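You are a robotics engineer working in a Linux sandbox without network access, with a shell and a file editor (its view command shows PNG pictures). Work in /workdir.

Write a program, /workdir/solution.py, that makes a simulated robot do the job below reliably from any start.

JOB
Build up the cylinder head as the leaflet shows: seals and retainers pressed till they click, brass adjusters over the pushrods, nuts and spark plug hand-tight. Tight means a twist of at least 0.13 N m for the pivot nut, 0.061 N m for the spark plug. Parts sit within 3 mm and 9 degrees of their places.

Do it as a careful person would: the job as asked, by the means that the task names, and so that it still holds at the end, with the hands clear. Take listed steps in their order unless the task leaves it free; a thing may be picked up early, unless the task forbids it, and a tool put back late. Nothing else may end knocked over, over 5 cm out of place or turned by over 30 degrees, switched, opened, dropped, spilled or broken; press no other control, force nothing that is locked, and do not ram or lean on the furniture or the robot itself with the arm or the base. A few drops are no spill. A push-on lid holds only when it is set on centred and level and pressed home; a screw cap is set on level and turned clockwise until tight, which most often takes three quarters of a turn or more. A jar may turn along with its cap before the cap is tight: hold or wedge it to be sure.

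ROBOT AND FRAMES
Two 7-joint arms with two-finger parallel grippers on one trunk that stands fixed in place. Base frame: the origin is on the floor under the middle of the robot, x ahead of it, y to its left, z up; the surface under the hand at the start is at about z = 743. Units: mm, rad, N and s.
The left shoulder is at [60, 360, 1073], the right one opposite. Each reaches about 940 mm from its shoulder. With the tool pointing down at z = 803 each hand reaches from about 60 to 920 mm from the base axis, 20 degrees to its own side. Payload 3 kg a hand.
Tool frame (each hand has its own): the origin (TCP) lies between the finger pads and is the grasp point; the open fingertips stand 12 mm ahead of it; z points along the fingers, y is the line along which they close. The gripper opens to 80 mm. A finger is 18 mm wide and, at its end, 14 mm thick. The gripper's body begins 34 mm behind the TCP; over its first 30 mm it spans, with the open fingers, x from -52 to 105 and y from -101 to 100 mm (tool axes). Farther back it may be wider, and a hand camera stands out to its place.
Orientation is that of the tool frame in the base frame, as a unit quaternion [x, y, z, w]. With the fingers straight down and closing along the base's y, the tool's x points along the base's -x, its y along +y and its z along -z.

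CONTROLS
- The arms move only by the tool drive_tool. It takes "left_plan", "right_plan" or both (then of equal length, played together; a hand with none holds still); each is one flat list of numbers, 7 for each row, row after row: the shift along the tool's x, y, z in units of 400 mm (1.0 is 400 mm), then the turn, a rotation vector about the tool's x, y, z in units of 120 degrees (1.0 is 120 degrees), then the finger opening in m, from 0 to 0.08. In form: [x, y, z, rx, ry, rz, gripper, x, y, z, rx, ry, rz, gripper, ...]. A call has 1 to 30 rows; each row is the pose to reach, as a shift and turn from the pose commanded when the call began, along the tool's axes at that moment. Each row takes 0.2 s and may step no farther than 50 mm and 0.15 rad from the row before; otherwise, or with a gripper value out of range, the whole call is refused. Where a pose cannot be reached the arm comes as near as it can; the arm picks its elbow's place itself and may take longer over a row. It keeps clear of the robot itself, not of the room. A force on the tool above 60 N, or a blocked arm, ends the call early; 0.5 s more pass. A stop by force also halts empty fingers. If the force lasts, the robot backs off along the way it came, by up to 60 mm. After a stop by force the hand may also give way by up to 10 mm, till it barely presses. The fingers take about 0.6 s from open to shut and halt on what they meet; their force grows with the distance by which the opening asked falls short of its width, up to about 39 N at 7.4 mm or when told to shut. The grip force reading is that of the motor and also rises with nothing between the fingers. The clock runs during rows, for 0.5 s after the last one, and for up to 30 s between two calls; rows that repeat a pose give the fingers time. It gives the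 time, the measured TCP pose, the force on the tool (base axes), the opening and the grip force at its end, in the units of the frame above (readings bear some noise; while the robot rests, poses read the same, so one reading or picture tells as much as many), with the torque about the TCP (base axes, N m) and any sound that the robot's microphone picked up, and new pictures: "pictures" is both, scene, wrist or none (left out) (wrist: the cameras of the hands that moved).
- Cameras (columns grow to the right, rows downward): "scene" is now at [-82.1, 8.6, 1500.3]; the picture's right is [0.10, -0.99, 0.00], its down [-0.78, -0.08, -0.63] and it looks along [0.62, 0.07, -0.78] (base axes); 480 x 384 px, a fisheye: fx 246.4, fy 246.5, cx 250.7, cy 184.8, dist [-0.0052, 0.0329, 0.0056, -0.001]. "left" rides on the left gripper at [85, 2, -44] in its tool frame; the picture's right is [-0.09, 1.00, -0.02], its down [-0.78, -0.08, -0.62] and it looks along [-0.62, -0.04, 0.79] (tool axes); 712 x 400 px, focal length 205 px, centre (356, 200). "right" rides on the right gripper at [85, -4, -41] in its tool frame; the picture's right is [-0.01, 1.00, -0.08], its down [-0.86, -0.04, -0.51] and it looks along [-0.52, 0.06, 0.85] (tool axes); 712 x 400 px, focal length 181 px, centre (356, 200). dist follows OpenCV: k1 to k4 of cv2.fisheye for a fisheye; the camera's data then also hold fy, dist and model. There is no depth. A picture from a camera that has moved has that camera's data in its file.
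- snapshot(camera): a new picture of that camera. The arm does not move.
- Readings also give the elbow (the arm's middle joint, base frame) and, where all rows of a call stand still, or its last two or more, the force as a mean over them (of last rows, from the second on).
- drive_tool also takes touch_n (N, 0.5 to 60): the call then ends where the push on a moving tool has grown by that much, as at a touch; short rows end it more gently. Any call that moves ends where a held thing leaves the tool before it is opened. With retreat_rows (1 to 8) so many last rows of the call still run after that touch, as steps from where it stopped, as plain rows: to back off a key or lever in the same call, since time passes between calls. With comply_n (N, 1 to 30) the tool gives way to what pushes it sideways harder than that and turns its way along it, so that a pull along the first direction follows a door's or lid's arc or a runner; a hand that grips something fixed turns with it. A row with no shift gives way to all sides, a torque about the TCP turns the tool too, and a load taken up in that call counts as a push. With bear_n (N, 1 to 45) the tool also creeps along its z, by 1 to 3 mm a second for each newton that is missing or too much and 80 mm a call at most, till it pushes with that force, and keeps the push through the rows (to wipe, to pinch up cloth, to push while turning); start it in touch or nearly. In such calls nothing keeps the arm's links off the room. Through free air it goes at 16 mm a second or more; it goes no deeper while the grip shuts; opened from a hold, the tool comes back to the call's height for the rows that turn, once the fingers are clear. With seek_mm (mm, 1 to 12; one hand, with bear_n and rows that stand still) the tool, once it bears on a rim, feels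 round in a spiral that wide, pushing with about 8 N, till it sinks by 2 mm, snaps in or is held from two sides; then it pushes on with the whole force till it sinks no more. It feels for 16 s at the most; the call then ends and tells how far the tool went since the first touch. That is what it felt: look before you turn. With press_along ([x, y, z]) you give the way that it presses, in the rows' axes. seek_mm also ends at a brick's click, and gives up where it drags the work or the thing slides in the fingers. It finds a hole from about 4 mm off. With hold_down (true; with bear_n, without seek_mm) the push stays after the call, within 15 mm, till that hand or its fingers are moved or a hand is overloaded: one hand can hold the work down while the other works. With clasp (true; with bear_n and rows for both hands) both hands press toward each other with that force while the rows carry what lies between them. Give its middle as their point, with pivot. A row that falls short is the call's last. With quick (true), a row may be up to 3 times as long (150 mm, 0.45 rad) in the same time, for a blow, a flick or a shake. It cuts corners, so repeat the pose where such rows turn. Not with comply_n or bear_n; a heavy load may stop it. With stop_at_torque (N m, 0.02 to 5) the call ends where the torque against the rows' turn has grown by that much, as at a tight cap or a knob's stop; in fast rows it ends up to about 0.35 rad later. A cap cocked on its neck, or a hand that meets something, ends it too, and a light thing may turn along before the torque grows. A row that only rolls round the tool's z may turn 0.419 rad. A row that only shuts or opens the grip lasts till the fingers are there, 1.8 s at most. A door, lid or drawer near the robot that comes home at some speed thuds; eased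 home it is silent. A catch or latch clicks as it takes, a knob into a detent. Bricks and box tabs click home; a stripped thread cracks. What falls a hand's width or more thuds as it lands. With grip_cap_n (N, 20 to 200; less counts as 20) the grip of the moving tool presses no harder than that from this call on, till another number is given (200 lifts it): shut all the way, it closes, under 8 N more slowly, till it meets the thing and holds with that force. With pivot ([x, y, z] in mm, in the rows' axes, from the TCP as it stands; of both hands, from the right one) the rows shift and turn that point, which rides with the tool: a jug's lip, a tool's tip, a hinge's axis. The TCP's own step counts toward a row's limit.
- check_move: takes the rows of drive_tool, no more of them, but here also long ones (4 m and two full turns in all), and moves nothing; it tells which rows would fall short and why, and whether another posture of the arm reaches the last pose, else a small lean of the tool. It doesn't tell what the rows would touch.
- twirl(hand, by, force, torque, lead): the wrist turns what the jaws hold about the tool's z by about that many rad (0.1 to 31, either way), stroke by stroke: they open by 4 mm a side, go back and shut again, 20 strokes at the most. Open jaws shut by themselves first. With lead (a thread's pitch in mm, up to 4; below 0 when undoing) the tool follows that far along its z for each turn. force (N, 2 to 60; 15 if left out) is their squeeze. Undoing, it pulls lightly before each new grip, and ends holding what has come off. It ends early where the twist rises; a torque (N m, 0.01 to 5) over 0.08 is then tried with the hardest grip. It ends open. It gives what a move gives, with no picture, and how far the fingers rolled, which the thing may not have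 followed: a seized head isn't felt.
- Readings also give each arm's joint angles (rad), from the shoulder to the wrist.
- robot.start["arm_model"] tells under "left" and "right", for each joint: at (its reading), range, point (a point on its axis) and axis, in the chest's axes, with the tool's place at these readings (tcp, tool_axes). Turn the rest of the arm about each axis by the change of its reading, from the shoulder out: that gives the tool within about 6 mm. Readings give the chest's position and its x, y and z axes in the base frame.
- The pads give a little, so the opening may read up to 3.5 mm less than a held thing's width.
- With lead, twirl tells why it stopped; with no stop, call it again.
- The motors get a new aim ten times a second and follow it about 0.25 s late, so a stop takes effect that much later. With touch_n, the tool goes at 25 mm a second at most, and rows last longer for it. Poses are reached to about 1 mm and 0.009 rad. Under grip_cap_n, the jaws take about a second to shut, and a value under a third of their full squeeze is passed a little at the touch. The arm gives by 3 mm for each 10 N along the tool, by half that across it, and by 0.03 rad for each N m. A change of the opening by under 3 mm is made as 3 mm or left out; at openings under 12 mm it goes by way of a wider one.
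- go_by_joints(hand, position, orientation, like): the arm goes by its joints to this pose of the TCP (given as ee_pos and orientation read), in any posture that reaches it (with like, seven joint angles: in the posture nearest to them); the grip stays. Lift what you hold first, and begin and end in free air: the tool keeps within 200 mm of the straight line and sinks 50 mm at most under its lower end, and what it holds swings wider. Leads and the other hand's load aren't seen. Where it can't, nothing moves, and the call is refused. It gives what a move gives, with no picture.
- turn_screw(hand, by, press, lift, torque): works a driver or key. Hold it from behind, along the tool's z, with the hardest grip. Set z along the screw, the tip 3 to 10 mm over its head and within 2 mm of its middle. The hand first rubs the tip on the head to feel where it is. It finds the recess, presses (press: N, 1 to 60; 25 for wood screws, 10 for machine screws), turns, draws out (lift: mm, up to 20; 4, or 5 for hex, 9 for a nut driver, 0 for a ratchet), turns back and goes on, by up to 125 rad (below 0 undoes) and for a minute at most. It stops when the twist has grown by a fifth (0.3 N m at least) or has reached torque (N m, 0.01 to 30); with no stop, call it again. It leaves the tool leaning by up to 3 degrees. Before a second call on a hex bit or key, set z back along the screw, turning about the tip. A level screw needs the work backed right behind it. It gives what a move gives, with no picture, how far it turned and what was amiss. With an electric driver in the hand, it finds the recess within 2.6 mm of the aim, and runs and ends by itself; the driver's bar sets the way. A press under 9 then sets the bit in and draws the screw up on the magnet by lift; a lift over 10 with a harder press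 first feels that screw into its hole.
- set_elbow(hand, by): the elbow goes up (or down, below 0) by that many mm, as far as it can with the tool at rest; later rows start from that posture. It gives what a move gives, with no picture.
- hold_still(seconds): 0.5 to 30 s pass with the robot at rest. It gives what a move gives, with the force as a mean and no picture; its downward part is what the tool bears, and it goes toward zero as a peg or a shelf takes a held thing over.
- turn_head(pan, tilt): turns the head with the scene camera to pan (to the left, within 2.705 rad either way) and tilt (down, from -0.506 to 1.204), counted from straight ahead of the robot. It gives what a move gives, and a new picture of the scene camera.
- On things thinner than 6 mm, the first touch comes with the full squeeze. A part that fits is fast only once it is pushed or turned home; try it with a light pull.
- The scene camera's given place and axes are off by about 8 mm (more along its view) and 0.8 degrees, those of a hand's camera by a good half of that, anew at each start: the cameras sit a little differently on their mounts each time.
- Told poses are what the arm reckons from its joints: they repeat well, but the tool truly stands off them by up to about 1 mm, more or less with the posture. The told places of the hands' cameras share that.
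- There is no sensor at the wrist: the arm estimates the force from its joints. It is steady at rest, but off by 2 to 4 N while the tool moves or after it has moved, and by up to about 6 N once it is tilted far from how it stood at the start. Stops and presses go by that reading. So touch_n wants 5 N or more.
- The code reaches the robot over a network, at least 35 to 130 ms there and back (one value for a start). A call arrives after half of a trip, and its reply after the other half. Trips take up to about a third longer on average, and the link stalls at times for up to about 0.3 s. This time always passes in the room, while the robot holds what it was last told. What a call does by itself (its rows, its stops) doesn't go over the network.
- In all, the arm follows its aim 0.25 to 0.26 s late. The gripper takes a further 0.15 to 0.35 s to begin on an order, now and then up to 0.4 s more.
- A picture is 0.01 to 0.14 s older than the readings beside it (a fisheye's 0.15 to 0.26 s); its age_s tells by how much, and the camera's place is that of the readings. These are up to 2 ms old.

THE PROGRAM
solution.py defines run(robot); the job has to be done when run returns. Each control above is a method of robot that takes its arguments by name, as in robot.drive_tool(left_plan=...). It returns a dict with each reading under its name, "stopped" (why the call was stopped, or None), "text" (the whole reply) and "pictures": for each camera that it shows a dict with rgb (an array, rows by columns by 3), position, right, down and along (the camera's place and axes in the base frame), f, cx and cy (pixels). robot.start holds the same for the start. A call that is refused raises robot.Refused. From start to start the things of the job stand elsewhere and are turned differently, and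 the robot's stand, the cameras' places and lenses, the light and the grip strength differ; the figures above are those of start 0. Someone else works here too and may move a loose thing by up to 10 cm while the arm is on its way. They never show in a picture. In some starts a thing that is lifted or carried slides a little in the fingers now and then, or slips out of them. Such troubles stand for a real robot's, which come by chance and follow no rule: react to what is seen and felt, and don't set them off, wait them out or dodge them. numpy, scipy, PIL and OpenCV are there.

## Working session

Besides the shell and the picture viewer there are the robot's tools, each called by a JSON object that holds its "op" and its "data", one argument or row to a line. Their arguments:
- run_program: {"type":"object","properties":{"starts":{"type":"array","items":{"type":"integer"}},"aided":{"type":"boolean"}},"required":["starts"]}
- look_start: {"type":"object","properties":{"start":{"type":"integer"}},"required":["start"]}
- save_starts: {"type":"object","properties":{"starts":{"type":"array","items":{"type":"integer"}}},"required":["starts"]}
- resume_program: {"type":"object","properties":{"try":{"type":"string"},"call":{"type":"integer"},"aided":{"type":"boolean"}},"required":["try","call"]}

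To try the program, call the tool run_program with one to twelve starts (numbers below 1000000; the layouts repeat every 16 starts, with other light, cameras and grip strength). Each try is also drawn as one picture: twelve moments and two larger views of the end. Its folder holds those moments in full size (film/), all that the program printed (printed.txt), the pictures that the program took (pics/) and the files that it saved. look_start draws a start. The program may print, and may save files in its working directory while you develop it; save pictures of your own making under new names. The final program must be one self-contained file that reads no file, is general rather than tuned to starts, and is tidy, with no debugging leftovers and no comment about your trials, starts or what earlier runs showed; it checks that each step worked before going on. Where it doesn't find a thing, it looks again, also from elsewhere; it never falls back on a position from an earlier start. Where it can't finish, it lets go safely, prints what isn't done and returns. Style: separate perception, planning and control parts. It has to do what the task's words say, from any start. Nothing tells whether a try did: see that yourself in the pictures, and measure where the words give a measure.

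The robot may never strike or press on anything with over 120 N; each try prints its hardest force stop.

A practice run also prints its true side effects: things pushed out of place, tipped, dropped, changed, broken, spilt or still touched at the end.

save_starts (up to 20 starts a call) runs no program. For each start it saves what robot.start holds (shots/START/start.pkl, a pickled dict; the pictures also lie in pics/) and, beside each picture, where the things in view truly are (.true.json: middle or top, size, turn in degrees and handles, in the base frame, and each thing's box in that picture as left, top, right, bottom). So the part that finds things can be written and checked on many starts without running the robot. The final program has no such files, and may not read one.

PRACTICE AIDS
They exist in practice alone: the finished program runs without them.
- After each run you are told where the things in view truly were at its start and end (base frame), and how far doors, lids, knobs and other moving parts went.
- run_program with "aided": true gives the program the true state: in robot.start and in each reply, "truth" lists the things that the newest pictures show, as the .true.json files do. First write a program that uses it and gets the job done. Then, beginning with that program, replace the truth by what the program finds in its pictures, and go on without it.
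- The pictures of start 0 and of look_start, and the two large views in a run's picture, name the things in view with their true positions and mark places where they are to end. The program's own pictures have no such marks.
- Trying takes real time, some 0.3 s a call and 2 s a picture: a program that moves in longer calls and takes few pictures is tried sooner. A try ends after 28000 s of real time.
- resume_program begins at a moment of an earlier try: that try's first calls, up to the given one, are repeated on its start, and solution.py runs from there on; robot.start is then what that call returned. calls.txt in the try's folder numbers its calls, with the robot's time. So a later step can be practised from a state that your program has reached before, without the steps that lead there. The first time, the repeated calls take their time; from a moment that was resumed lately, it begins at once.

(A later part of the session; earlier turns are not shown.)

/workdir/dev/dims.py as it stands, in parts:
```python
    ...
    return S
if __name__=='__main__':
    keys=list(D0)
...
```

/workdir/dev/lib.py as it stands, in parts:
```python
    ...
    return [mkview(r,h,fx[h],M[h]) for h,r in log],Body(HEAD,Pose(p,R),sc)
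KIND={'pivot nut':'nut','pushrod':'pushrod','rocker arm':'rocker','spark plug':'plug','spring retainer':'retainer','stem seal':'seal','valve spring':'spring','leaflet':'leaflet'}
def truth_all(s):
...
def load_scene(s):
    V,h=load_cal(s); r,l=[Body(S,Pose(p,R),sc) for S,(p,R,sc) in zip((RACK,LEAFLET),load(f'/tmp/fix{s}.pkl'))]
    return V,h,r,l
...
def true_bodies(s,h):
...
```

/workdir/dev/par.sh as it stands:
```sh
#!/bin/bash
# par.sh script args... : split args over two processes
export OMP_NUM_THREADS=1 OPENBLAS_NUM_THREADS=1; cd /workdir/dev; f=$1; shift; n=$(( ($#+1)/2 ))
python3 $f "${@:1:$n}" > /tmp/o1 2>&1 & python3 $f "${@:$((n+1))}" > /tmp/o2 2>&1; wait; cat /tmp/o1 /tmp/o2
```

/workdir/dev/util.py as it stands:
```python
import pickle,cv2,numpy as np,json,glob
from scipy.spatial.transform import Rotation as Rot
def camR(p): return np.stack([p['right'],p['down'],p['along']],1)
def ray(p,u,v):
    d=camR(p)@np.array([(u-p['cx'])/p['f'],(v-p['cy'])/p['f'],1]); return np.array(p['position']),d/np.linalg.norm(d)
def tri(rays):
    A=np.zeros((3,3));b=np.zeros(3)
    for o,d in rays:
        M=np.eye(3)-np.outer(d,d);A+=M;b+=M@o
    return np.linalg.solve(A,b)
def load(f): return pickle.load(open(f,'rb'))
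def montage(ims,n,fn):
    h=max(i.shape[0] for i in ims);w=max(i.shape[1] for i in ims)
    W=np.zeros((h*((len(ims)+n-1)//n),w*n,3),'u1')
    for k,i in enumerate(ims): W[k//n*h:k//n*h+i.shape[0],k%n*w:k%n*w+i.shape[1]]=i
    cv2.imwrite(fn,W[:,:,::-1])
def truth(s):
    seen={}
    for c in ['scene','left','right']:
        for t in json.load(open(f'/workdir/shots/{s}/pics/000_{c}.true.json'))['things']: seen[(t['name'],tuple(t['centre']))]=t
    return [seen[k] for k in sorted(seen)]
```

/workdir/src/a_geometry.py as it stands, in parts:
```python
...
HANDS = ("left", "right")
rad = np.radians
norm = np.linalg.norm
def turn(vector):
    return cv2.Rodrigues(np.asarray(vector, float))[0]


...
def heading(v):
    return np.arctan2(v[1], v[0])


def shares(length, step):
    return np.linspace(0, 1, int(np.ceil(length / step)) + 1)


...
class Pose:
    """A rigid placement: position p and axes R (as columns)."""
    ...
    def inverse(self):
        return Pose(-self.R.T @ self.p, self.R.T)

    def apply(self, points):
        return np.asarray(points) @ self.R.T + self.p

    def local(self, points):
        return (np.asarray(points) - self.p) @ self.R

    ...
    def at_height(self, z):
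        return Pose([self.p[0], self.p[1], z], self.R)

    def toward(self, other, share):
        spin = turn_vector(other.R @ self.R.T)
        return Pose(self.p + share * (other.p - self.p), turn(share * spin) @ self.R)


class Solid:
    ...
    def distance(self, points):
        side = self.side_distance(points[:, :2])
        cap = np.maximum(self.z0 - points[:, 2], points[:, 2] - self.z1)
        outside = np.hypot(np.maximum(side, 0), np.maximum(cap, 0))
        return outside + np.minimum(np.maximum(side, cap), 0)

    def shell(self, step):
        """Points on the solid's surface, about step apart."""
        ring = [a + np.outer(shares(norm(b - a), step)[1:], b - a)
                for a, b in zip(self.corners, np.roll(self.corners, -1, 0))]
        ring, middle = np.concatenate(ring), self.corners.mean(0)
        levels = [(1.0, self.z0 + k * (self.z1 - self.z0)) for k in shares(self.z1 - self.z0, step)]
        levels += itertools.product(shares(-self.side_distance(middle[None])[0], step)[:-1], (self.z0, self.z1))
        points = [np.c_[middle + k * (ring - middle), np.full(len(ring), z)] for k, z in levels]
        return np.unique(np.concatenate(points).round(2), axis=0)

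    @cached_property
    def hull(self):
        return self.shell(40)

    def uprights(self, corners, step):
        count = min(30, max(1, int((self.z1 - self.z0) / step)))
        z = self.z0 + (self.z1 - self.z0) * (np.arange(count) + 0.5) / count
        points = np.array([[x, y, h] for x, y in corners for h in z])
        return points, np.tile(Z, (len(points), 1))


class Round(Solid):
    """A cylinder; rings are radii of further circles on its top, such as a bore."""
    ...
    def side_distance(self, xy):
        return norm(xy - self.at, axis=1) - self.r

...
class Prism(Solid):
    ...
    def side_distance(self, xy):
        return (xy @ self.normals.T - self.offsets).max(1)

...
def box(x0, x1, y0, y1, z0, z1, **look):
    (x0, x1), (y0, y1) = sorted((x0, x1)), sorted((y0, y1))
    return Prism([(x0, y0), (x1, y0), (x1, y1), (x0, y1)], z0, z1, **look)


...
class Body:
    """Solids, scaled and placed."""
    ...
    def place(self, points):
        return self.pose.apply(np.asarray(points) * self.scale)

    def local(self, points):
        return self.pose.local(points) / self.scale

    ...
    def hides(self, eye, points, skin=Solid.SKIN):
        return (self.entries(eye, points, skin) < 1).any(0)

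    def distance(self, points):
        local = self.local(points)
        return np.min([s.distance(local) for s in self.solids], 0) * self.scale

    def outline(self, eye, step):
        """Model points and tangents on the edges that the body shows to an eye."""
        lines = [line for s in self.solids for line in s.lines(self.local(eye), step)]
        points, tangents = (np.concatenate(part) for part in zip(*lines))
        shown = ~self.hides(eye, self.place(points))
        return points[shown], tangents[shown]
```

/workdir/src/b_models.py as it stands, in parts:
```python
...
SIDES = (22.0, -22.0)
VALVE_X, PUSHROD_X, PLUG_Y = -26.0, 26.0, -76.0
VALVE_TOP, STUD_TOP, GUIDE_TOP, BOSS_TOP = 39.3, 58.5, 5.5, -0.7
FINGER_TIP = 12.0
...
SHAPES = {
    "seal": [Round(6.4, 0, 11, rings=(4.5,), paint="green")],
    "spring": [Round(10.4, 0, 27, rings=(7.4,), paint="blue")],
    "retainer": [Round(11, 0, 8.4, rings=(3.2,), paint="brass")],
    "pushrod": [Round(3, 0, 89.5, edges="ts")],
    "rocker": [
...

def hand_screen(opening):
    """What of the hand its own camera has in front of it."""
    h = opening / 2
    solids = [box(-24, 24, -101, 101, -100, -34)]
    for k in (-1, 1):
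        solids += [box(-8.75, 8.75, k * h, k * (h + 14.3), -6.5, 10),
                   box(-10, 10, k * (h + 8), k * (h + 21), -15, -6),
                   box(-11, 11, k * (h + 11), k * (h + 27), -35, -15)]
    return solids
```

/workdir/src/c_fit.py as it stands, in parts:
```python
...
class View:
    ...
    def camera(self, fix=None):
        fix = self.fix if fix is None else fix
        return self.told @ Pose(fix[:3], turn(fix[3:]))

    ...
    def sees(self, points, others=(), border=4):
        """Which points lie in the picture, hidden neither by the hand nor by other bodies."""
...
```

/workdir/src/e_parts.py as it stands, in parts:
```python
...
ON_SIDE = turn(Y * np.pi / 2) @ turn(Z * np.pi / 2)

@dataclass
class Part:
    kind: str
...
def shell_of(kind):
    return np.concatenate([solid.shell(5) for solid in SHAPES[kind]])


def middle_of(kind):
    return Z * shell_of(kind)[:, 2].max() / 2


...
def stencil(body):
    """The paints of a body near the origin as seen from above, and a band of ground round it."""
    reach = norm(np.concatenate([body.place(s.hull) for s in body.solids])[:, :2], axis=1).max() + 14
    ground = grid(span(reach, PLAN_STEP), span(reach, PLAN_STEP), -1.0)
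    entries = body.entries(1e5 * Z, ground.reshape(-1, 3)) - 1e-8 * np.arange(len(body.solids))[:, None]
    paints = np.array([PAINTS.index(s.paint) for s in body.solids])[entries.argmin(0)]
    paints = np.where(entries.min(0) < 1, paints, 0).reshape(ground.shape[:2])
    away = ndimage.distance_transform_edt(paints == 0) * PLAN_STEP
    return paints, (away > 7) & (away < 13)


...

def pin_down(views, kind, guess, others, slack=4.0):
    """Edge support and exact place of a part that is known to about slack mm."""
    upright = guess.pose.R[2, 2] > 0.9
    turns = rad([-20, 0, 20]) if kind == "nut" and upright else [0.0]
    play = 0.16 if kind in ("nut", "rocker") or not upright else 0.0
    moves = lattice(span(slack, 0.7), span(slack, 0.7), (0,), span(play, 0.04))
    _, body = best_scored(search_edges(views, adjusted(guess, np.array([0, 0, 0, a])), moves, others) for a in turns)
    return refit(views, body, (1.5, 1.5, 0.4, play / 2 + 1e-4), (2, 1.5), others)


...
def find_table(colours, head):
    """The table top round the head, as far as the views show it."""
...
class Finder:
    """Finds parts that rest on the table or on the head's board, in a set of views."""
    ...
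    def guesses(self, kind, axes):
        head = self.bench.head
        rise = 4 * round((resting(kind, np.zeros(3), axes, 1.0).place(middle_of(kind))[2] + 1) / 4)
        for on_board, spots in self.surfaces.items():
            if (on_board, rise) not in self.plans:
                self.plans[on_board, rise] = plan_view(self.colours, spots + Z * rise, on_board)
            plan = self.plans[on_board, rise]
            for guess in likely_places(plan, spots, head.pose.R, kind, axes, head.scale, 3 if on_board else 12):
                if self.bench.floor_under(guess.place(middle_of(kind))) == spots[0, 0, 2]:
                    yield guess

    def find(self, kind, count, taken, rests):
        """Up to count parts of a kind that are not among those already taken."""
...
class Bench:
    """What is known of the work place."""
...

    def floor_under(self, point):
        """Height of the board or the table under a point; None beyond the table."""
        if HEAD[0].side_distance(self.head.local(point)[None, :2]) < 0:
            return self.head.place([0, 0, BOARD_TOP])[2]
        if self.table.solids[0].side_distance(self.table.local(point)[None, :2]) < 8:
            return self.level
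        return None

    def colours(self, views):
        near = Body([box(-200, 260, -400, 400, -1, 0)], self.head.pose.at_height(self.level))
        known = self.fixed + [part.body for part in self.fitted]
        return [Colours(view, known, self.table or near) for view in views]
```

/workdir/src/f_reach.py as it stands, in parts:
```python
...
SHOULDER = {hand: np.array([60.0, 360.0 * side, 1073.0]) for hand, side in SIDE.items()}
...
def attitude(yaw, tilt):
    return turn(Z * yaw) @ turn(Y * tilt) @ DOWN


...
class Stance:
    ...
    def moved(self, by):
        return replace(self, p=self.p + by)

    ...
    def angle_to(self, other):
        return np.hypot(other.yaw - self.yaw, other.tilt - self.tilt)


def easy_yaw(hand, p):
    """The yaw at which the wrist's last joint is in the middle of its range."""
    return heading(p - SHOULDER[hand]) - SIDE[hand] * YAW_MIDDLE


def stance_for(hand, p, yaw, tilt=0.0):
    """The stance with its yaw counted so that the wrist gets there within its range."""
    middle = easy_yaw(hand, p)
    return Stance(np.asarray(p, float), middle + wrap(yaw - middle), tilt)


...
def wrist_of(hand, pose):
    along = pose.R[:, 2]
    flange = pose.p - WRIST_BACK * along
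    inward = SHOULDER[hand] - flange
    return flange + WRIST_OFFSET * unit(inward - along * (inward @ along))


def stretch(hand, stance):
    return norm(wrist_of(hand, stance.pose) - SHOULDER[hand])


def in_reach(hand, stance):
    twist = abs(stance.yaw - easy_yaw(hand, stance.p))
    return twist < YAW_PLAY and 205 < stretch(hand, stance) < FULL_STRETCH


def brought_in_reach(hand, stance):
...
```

```bash
cd /workdir && python3 - <<'E'
p='src/a_geometry.py'; s=open(p).read()
a=s.index('        ring, middle = np.concatenate(ring)'); b=s.index('    @cached_property\n    def hull')
s=s[:a]+'''        ring = np.concatenate(ring)
        across = (a + (b - a) * shares(b - a, step) for a, b in zip(ring.min(0), ring.max(0)))
        cap = np.array(list(itertools.product(*across)))
        cap = cap[self.side_distance(cap) < -step / 3]
        levels = [(ring, self.z0 + k * (self.z1 - self.z0)) for k in shares(self.z1 - self.z0, step)]
        levels += [(cap, self.z0), (cap, self.z1)]
        return np.concatenate([np.c_[xy, np.full(len(xy), z)] for xy, z in levels])

'''+s[b:]
s=s.replace('''    def outline(self, eye, step):''','''    @cached_property
    def hull(self):
        return self.place(np.concatenate([s.hull for s in self.solids]))

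    def gap(self, points, margins, enough):
        """The least distance to the points, less their margins; enough if it is at least that."""
        pad = enough + margins[:, None]
        near = ((points > self.hull.min(0) - pad) & (points < self.hull.max(0) + pad)).all(1)
        return min(enough, (self.distance(points[near]) - margins[near]).min()) if near.any() else enough

    def outline(self, eye, step):''')
open(p,'w').write(s)
p='src/e_parts.py'; s=open(p).read()
s=s.replace("np.concatenate([body.place(s.hull) for s in body.solids])","body.hull")
s=s.replace('''    points = body.hull
    merit = [v.sees(points, others)''','''    merit = [v.sees(body.hull, others)''')
s=s.replace("if self.bench.floor_under(guess.place(middle_of(kind))) == spots[0, 0, 2]:","if self.bench.overhang(guess.place(middle_of(kind)), on_board) < 8:")
a=s.index('    def floor_under'); b=s.index('    def colours(self')
s=s[:a]+'''    def overhang(self, point, on_board=False):
        """How far a point lies outside the rim of the board or the table."""
        base = self.head if on_board else self.table
        return base.solids[0].side_distance(base.local(point)[None, :2])[0]

    def obstacles(self, but=None):
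        return self.fixed + [part.body for part in self.loose + self.fitted if part is not but]

'''+s[b:]
s=s.replace("slack=4.0","slack=5.5").replace("@dataclass\nclass Part:","@dataclass(eq=False)\nclass Part:")
open(p,'w').write(s)
p='src/b_models.py'; s=open(p).read()
a=s.index('def hand_screen')
s=s[:a]+'''def fingers(opening, tip=FINGER_TIP):
    h = opening / 2
    pieces = ((9, 0, 14.3, -6.5, tip), (10, 8, 21, -15, -6), (11, 11, 27, -35, -15))
    return [box(-w, w, k * (h + a), k * (h + b), z0, z1) for k in (-1, 1) for w, a, b, z0, z1 in pieces]


def hand_screen(opening):
    """What of the hand its own camera has in front of it."""
    return [box(-24, 24, -101, 101, -100, -34), *fingers(opening, 10)]


PALM = [box(-22, 22, -101, 101, -110, -34), Round(32, -110, -70), box(-52, -20, -18, 18, -84, -45)]
CAMERA_CASE = box(-15, 15, -14, 14, -28, -2)
WRIST = [Round(46, -120, -110), box(-46, 46, -86, 86, -175, -120), Round(56, -262, -175)]


'''
open(p,'w').write(s)
E
cat > src/g_plan.py <<'E'
# ======================================================================================
# Planning: room, grasps and routes
# ======================================================================================


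@dataclass(frozen=True)
class Fitting:
    """How a kind of part is held and where it goes; heights are of its underside, in the head frame."""

    width: float  # between the fingers
    tips: float  # height of the fingertips on the upright part
    spots: tuple
    mouth: float  # where it first meets its stem or bore
    seated: float  # where it ends when it has been set in and pressed
    final: float
    steepest: float = 13.0  # tilt of the hand, in degrees, with which it may be set in


def both_sides(x):
    return tuple((x, y) for y in SIDES)


# In the leaflet's order.
FITTINGS = {
    "seal": Fitting(12.8, 3.0, both_sides(VALVE_X), VALVE_TOP, 3.1, 3.1),
    "spring": Fitting(20.8, 12.0, both_sides(VALVE_X), VALVE_TOP, -0.3, -0.3),
    "retainer": Fitting(22.0, 0.7, both_sides(VALVE_X), VALVE_TOP, 26.4, 26.4),
    "pushrod": Fitting(6.0, 72.0, both_sides(PUSHROD_X), GUIDE_TOP, -50.5, -50.5, 56.0),
    "rocker": Fitting(16.0, 1.5, both_sides(0.0), STUD_TOP, 36.9, 36.9),
    "nut": Fitting(14.0, 3.0, both_sides(0.0), STUD_TOP, 53.6, 48.0),
    "plug": Fitting(13.0, 45.0, ((0.0, PLUG_Y),), BOSS_TOP, -5.8, -13.4, 56.0),
}
LOOK_RISE, HOVER, RELEASE = 50.0, 4.0, 8.0


@dataclass(frozen=True)
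class Grasp:
    hand: str
    stance: Stance
    opening: float
    held: Part  # in the tool frame


def carried(held, pose):
    return Part(held.kind, replace(held.body, pose=pose @ held.body.pose))


def upright_tilt(held):
    """The hand's tilt at which the part in it stands upright."""
    axis = held.body.pose.R[:, 2]
    return np.arctan2(axis[0], -axis[2])


def holding_at(hand, held, origin, yaw, tilt):
    """The stance that brings the held part's origin to a point."""
    return stance_for(hand, origin - attitude(yaw, tilt) @ held.body.pose.p, yaw, tilt)


def release_opening(held):
    return max(FITTINGS[held.kind].width * held.body.scale + RELEASE, 16.0)


@cache
def finger_points(opening):
    return np.concatenate([solid.shell(4.5) for solid in fingers(opening)])


class Room:
    """Tells how much room a hand, its load and its forearm have."""

    ENOUGH = 15.0

    def __init__(self, hand, camera, bench):
        self.hand, self.camera, self.bench = hand, camera, bench
        case = camera.apply(CAMERA_CASE.shell(6))
        stalk = np.linspace((35, 0, -92), case.mean(0), 12)
        palm, wrist = (np.concatenate([s.shell(step) for s in solids]) for solids, step in ((PALM, 6), (WRIST, 14)))
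        self.pieces = [(palm, 2.5), (case, 3.5), (stalk, 12.0), (wrist, 8.0)]

    def clearance(self, stance, opening, obstacles, held=None):
        pose = stance.pose
        pieces = self.pieces + [(finger_points(round(opening)), 1.2)]
        pieces += [(held.body.place(shell_of(held.kind)), 0.0)] if held else []
        pieces = [(pose.apply(points), margin) for points, margin in pieces]
        over_table = min(points[:, 2].min() - margin for points, margin in pieces[:4]) - self.bench.level
        pieces.append((np.linspace(wrist_of(self.hand, pose), SHOULDER[self.hand], 24), 75.0))
        points = np.concatenate([points for points, _ in pieces])
        margins = np.concatenate([np.full(len(points), margin) for points, margin in pieces])
        return min(3 * over_table, *(body.gap(points, margins, self.ENOUGH) for body in obstacles))

    def can_descend(self, stance, rise, opening, obstacles, spare):
        column = [stance.moved(Z * rise * share) for share in (0, 0.4, 1)]
        return (all(in_reach(self.hand, s) for s in column)
                and all(self.clearance(s, opening, obstacles) >= spare for s in column))

    def route(self, a, b, opening, held=None):
        """Stances that lead from a up, across and down to b; None if there is no way."""
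        obstacles = self.bench.obstacles()
        back = -self.bench.head.pose.R[:, 0]
        lowest = max(a.p[2], b.p[2])
        for spare, rise, pull in itertools.product((14, 3), range(0, 330, 25), (0, 120)):
            ends = [s.at_height(lowest + rise) for s in (a, b)]
            ends = [s if in_reach(self.hand, s) else brought_in_reach(self.hand, s) for s in ends]
            way = [ends[0], *([ends[0].toward(ends[1], 0.5).moved(back * pull)] if pull else []), ends[1]]
            across, upward = steps_along(way), steps_along([a, way[0]]) + steps_along([b, way[-1]])
            if (all(in_reach(self.hand, s) for s in across)
                    and all(self.clearance(s, opening, obstacles, held) >= spare for s in across)
                    and all(self.clearance(s, opening, obstacles, held) >= 0 for s in upward)):
                return [*way, b]
        return None


def steps_along(way, length=18.0, angle=0.15):
    """Stances along a way, without its first."""
    return [a.toward(b, share) for a, b in zip(way, way[1:])
            for share in shares(max(norm(b.p - a.p) / length, a.angle_to(b) / angle), 1.0)[1:]]


def strain(hand, stance):
    """A cost for stances near the limits of the arm."""
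    twist, length = abs(stance.yaw - easy_yaw(hand, stance.p)), stretch(hand, stance)
    return (max(twist - 2.2, 0) + max(length - 660, 0) / 40 + max(260 - length, 0) / 60
            + (0 if in_reach(hand, stance) else np.inf))


def ways_to_grip(part):
    """(cost, TCP, yaw, tilt) of the ways in which fingers can close on a resting part."""
    body, fitting = part.body, FITTINGS[part.kind]
    axis, facing = body.pose.R[:, 2], heading(body.pose.R[:, 0])
    if abs(axis[2]) < 0.5:
        centre = body.place(Z * {"plug": 47.0, "pushrod": 70.0}.get(part.kind, middle_of(part.kind)[2]))
        yaws, tilts, asides = heading(axis) + rad([0, 180]), (0, -12, 12, -24, 24, 36, 45), (0,)
        tips = body.hull[:, 2].min() + 1.2
    else:
        centre, tips = body.place(Z * fitting.tips), body.place(Z * fitting.tips)[2]
        yaws = facing + rad(np.arange(0, 360, {"rocker": 180, "nut": 60}.get(part.kind, 10)))
        tilts = (0, -6, 6, -12, 12, -18, 18, -24, 24, 32, 40)
        asides = {"rocker": (0, -8, 8, -16, 16), "pushrod": (0,)}.get(part.kind, (0, -4, 4))
    for yaw, degrees, aside in itertools.product(yaws, tilts, asides):
        tilt = rad(degrees)
        tcp = centre + turn(Z * yaw) @ X * aside
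        tcp[2] = tips + FINGER_TIP * np.cos(tilt) + 8 * abs(np.sin(tilt))
        tcp += turn(Z * yaw) @ X * 6 * np.sin(tilt) * (abs(axis[2]) > 0.5)
        yield abs(degrees) / 10 + abs(aside) / 4, tcp, yaw, tilt


class Planner:
    def __init__(self, bench, cameras):
        self.bench = bench
        self.rooms = {hand: Room(hand, camera, bench) for hand, camera in cameras.items()}

    def grasps(self, part, active, hands=HANDS):
        """Feasible grasps of a loose part: roomy and easy ones, and those of the active hand, first."""
        obstacles, facing = self.bench.obstacles(but=part), heading(self.bench.head.pose.R[:, 0])
        options = []
        for (cost, tcp, yaw, tilt), hand in itertools.product(ways_to_grip(part), hands):
            stance = stance_for(hand, tcp, yaw, tilt)
            cost += strain(hand, stance) + 0.15 * abs(stance.yaw - facing) + 0.3 * (hand != active)
            if np.isfinite(cost):
                options += [(cost + extra, hand, stance, play, spare)
                            for extra, play, spare in ((0, 18, 5.0), (1.5, 9, 0.0))]
        for _, hand, stance, play, spare in sorted(options, key=lambda option: option[0]):
            room, opening = self.rooms[hand], FITTINGS[part.kind].width * part.body.scale + play
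            if room.can_descend(stance, LOOK_RISE, opening, obstacles, spare):
                eye = stance.pose.apply(room.camera.p) + Z * LOOK_RISE
                top = part.body.hull[[part.body.hull[:, 2].argmax()]]
                if not any(body.hides(eye, (top + part.middle) / 2).any() for body in self.bench.fixed):
                    yield Grasp(hand, stance, opening, carried(part, stance.pose.inverse()))

    def seatings(self, hand, held, spot, but=None):
        """Stances in which the hand holds a part seated at a spot of the head."""
        head, fitting, tilt = self.bench.head, FITTINGS[held.kind], upright_tilt(held)
        facing = heading(head.pose.R[:, 0])
        if held.kind == "rocker":
            yaws = [facing - heading(attitude(0, tilt) @ held.body.pose.R[:, 0])]
        else:
            yaws = facing + rad(np.arange(0, 360, 15))
        stances = [holding_at(hand, held, head.place([*spot, fitting.seated]), yaw, tilt) for yaw in yaws]
        options = [(strain(hand, s) + 0.5 * abs(s.yaw - facing) + extra, s, spare)
                   for s in stances for extra, spare in ((0, 2.0), (1, 0.0))]
        rise = (fitting.mouth - fitting.seated) * head.scale + HOVER
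        for _, stance, spare in sorted(options, key=lambda option: option[0]):
            if self.rooms[hand].can_descend(stance, rise, release_opening(held), self.bench.obstacles(but), spare):
                yield stance

    def direct_ways(self, part, spot, active):
        """Pairs of a grasp and a seating with which a part goes straight to its place."""
        hopeless = set()
        for grasp in self.grasps(part, active):
            tilt = round(np.degrees(upright_tilt(grasp.held)))
            key = grasp.hand, tilt, part.kind == "rocker" and grasp.held.body.pose.R[0, 0] > 0
            if abs(tilt) <= FITTINGS[part.kind].steepest and key not in hopeless:
                seatings = list(itertools.islice(self.seatings(grasp.hand, grasp.held, spot, part), 3))
                yield from ((grasp, seating) for seating in seatings)
                if not seatings:
                    hopeless.add(key)


E
cat > dev/t9.py <<'E'
from lib import *
def load_bench(s):
    V,h,r,l=load_scene(s); b=Bench(h,r,l); C=b.colours(V); b.table=find_table(C,h); F=Finder(C,b,h.pose.p,(300,520))
    for k in ('plug','rocker','spring','retainer','seal','nut'): b.loose+=F.find(k,1 if k=='plug' else 2,b.loose,[ON_SIDE if k=='plug' else np.eye(3)])
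    b.loose+=[Part(k,q) for k,q in true_bodies(s,h) if k=='pushrod']
    return b,Planner(b,{v.hand:v.tool.inverse()@v.camera() for v in V[:2]})
if __name__=='__main__':
  for s in map(int,sys.argv[1:]):
    b,P=load_bench(s); act='right'; out=[]; f=heading(b.head.pose.R[:,0]); print(s,len(b.loose),end=': ')
    for k,F in FITTINGS.items():
        for spot,p in zip(F.spots,[p for p in b.loose if p.kind==k]):
            t=time.time(); w=next(P.direct_ways(p,spot,act),None)
            if w: g,st=w; act=g.hand; o='%s %s%.0f/%.0f>%.0f'%(k[:3],act[0].upper(),np.degrees(g.stance.yaw-f),np.degrees(g.stance.tilt),np.degrees(st.yaw-f))+('*' if g.opening<F.width*b.head.scale+10 else '')
            else:
                g=next(P.grasps(p,act),None); o='[%s %s %s]'%(k[:3],b.head.local(p.middle)[:2].round(),'NONE' if g is None else 'relay %s%.0f/%.0f'%(g.hand[0].upper(),np.degrees(g.stance.yaw-f),np.degrees(g.stance.tilt)))
            dt=time.time()-t; out.append(o+(' (%.0fs)'%dt if dt>1.5 else ''))
            b.loose.remove(p); b.fitted.append(Part(k,Body(SHAPES[k],Pose(b.head.place([*spot,F.final]),b.head.pose.R),b.head.scale)))
    print(', '.join(out))
E
dev/par.sh t9.py 0 33 18 3 4 5 38 7 8 9 10 11 12 13 14
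```

```text
0 13: sea R110/12>150 (2s), sea R10/-12>30 (2s), spr R0/-6>-15, spr R0/-6>15, ret R0/0>-0, ret R0/0>-0, pus R0/0>-0, pus R0/0>-0, [roc [-143.  -48.] NONE] (2s), roc R10/0>180, nut R-20/0>0, nut R32/0>-0, plu R25/36>-0
33 13: sea R0/-6>-30, sea R0/-6>30, spr R0/-6>-15, spr R10/12>195 (3s), ret R0/0>0, [ret [111.  38.] NONE] (29s), pus R-0/0>0, pus R-0/0>0, roc R-15/0>-0, roc R96/0>180, nut R61/0>0*, nut L-102/0>-0, [plu [ 105. -368.] relay R-1/0]
18 13: sea L-70/-12>-30* (7s), sea R90/-6>30* (10s), spr R0/-6>-15, spr R0/-6>15, ret L-90/-12>0* (8s), ret L0/0>0, pus R-0/0>0, pus R-0/0>0, roc L-83/0>-0, roc L39/0>-0, nut L-1/0>-0, nut L-15/0>-0, [plu [ 107. -309.] relay R72/0]
3 13: sea R0/-12>-30, sea R0/-12>30, spr R30/-6>-30, spr R0/-6>30, ret R10/0>-0, ret R0/0>30, pus R0/0>0, pus R0/0>-0, roc R23/0>-0, roc R-28/0>180, [nut [ 71. 112.] NONE] (4s), nut L22/0>-0, plu R4/36>0
4 13: sea R0/-12>-30, sea L-80/-12>15 (4s), spr R110/6>135* (2s), spr R0/-6>30, ret R0/0>30, ret R0/0>30, pus R0/0>-0, pus R3/0>-0, roc R-42/0>0, roc R-48/0>-0, nut R-19/0>-0, nut R3/0>-0, plu R-1/36>0
5 13: sea R0/12>150 (2s), sea R0/-12>30 (2s), spr R0/-6>0, spr L0/-6>-0, [ret [ 90. -19.] NONE] (16s), ret R40/0>30, pus R-0/0>0, pus R-0/0>0, roc R99/0>0, roc R-17/0>180, nut R24/0>0, nut R17/0>0, [plu [ -10. -122.] NONE]
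38 13: sea R0/-12>-30, [sea [116.  25.] NONE] (20s), spr R0/0>-0, spr R0/0>0, ret R0/0>30, ret R0/0>45, pus R0/0>-0, pus R0/0>0, roc R5/-12>180*, [roc [ 45. 140.] relay R7/32] (2s), nut R-49/0>0, nut R-18/0>0, plu R-75/36>0
7 13: sea R0/-12>-30 (2s), [sea [164. 225.] relay L-10/-18] (2s), spr L-90/-12>-15 (2s), spr L0/-6>30, ret L0/0>-0, ret R170/-6>-0, pus R-1/0>-0, pus R-1/0>-0, roc R20/0>180*, roc R85/0>180, nut R46/0>-0, nut R16/0>-0, [plu [   2. -288.] NONE]
8 13: sea R0/-12>-30, [sea [  81. -327.] relay R0/0] (4s), spr L0/-6>-30, spr L0/6>-150, ret L0/0>0, ret L0/-12>-30, pus R0/0>0, pus R0/0>0, roc R75/0>0, roc R-61/0>0, nut R-1/0>0, nut L-18/0>-0, plu R197/36>0
9 13: sea R0/-12>-30 (2s), sea L0/-12>30, spr L-0/6>-210, spr L0/-6>30, ret L0/0>0, ret R20/-6>30, pus R-2/0>0, pus R-0/0>0, roc R-61/0>180, roc L72/0>-180, nut L24/0>-0, [nut [83. -1.] NONE] (5s), plu R-49/36>0
10 13: sea R0/-12>-30 (2s), sea R0/-12>30 (2s), spr R0/-6>-15, spr R50/6>195, ret R0/0>-0, ret R0/0>-0, pus R0/0>-0, pus R2/0>-0, roc R-47/0>0*, roc L-80/0>-180, nut L-16/0>-0, nut R25/0>-0, plu R-29/36>-0
11 13: sea L0/-6>-30, sea L0/-6>30, spr L-40/-6>-30, spr L0/-6>30, ret L0/0>0, ret L0/0>0, pus L0/0>-0, pus R0/-12>30, roc L-36/0>-180, [roc [ -16. -227.] relay R103/32], nut L-19/0>-0, nut L-119/0>-0*, [plu [ 126. -303.] NONE]
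12 13: sea L0/-6>-30, sea L0/-6>30, spr L0/-6>0, spr L0/6>-150, ret L0/0>0, ret R0/0>-0, pus R0/-12>30, pus R0/-6>-0, roc L20/0>-0, roc R9/0>-0, nut L-0/0>-0, nut R98/0>-0*, plu R187/36>-0
13 13: [sea [82. 25.] NONE] (28s), sea L0/-6>30, spr L0/-6>-0, spr L0/-6>0, ret L0/0>-0, ret L0/0>-0, pus R0/0>-0, pus R0/0>-0, roc R58/0>-0, roc L-17/12>-180*, nut L14/-12>-0, nut L-25/0>-0, plu L-122/36>0
14 13: sea R0/-6>-30, sea R0/-6>30, spr R0/-6>-0, spr R0/-6>0, ret R0/0>-0, ret R-50/0>-0, pus R-0/0>0, pus R-2/0>0, roc R10/0>-0, roc L39/0>-180, nut R-18/0>0, nut R26/0>0, [plu [ 109. -286.] relay R44/0]
```

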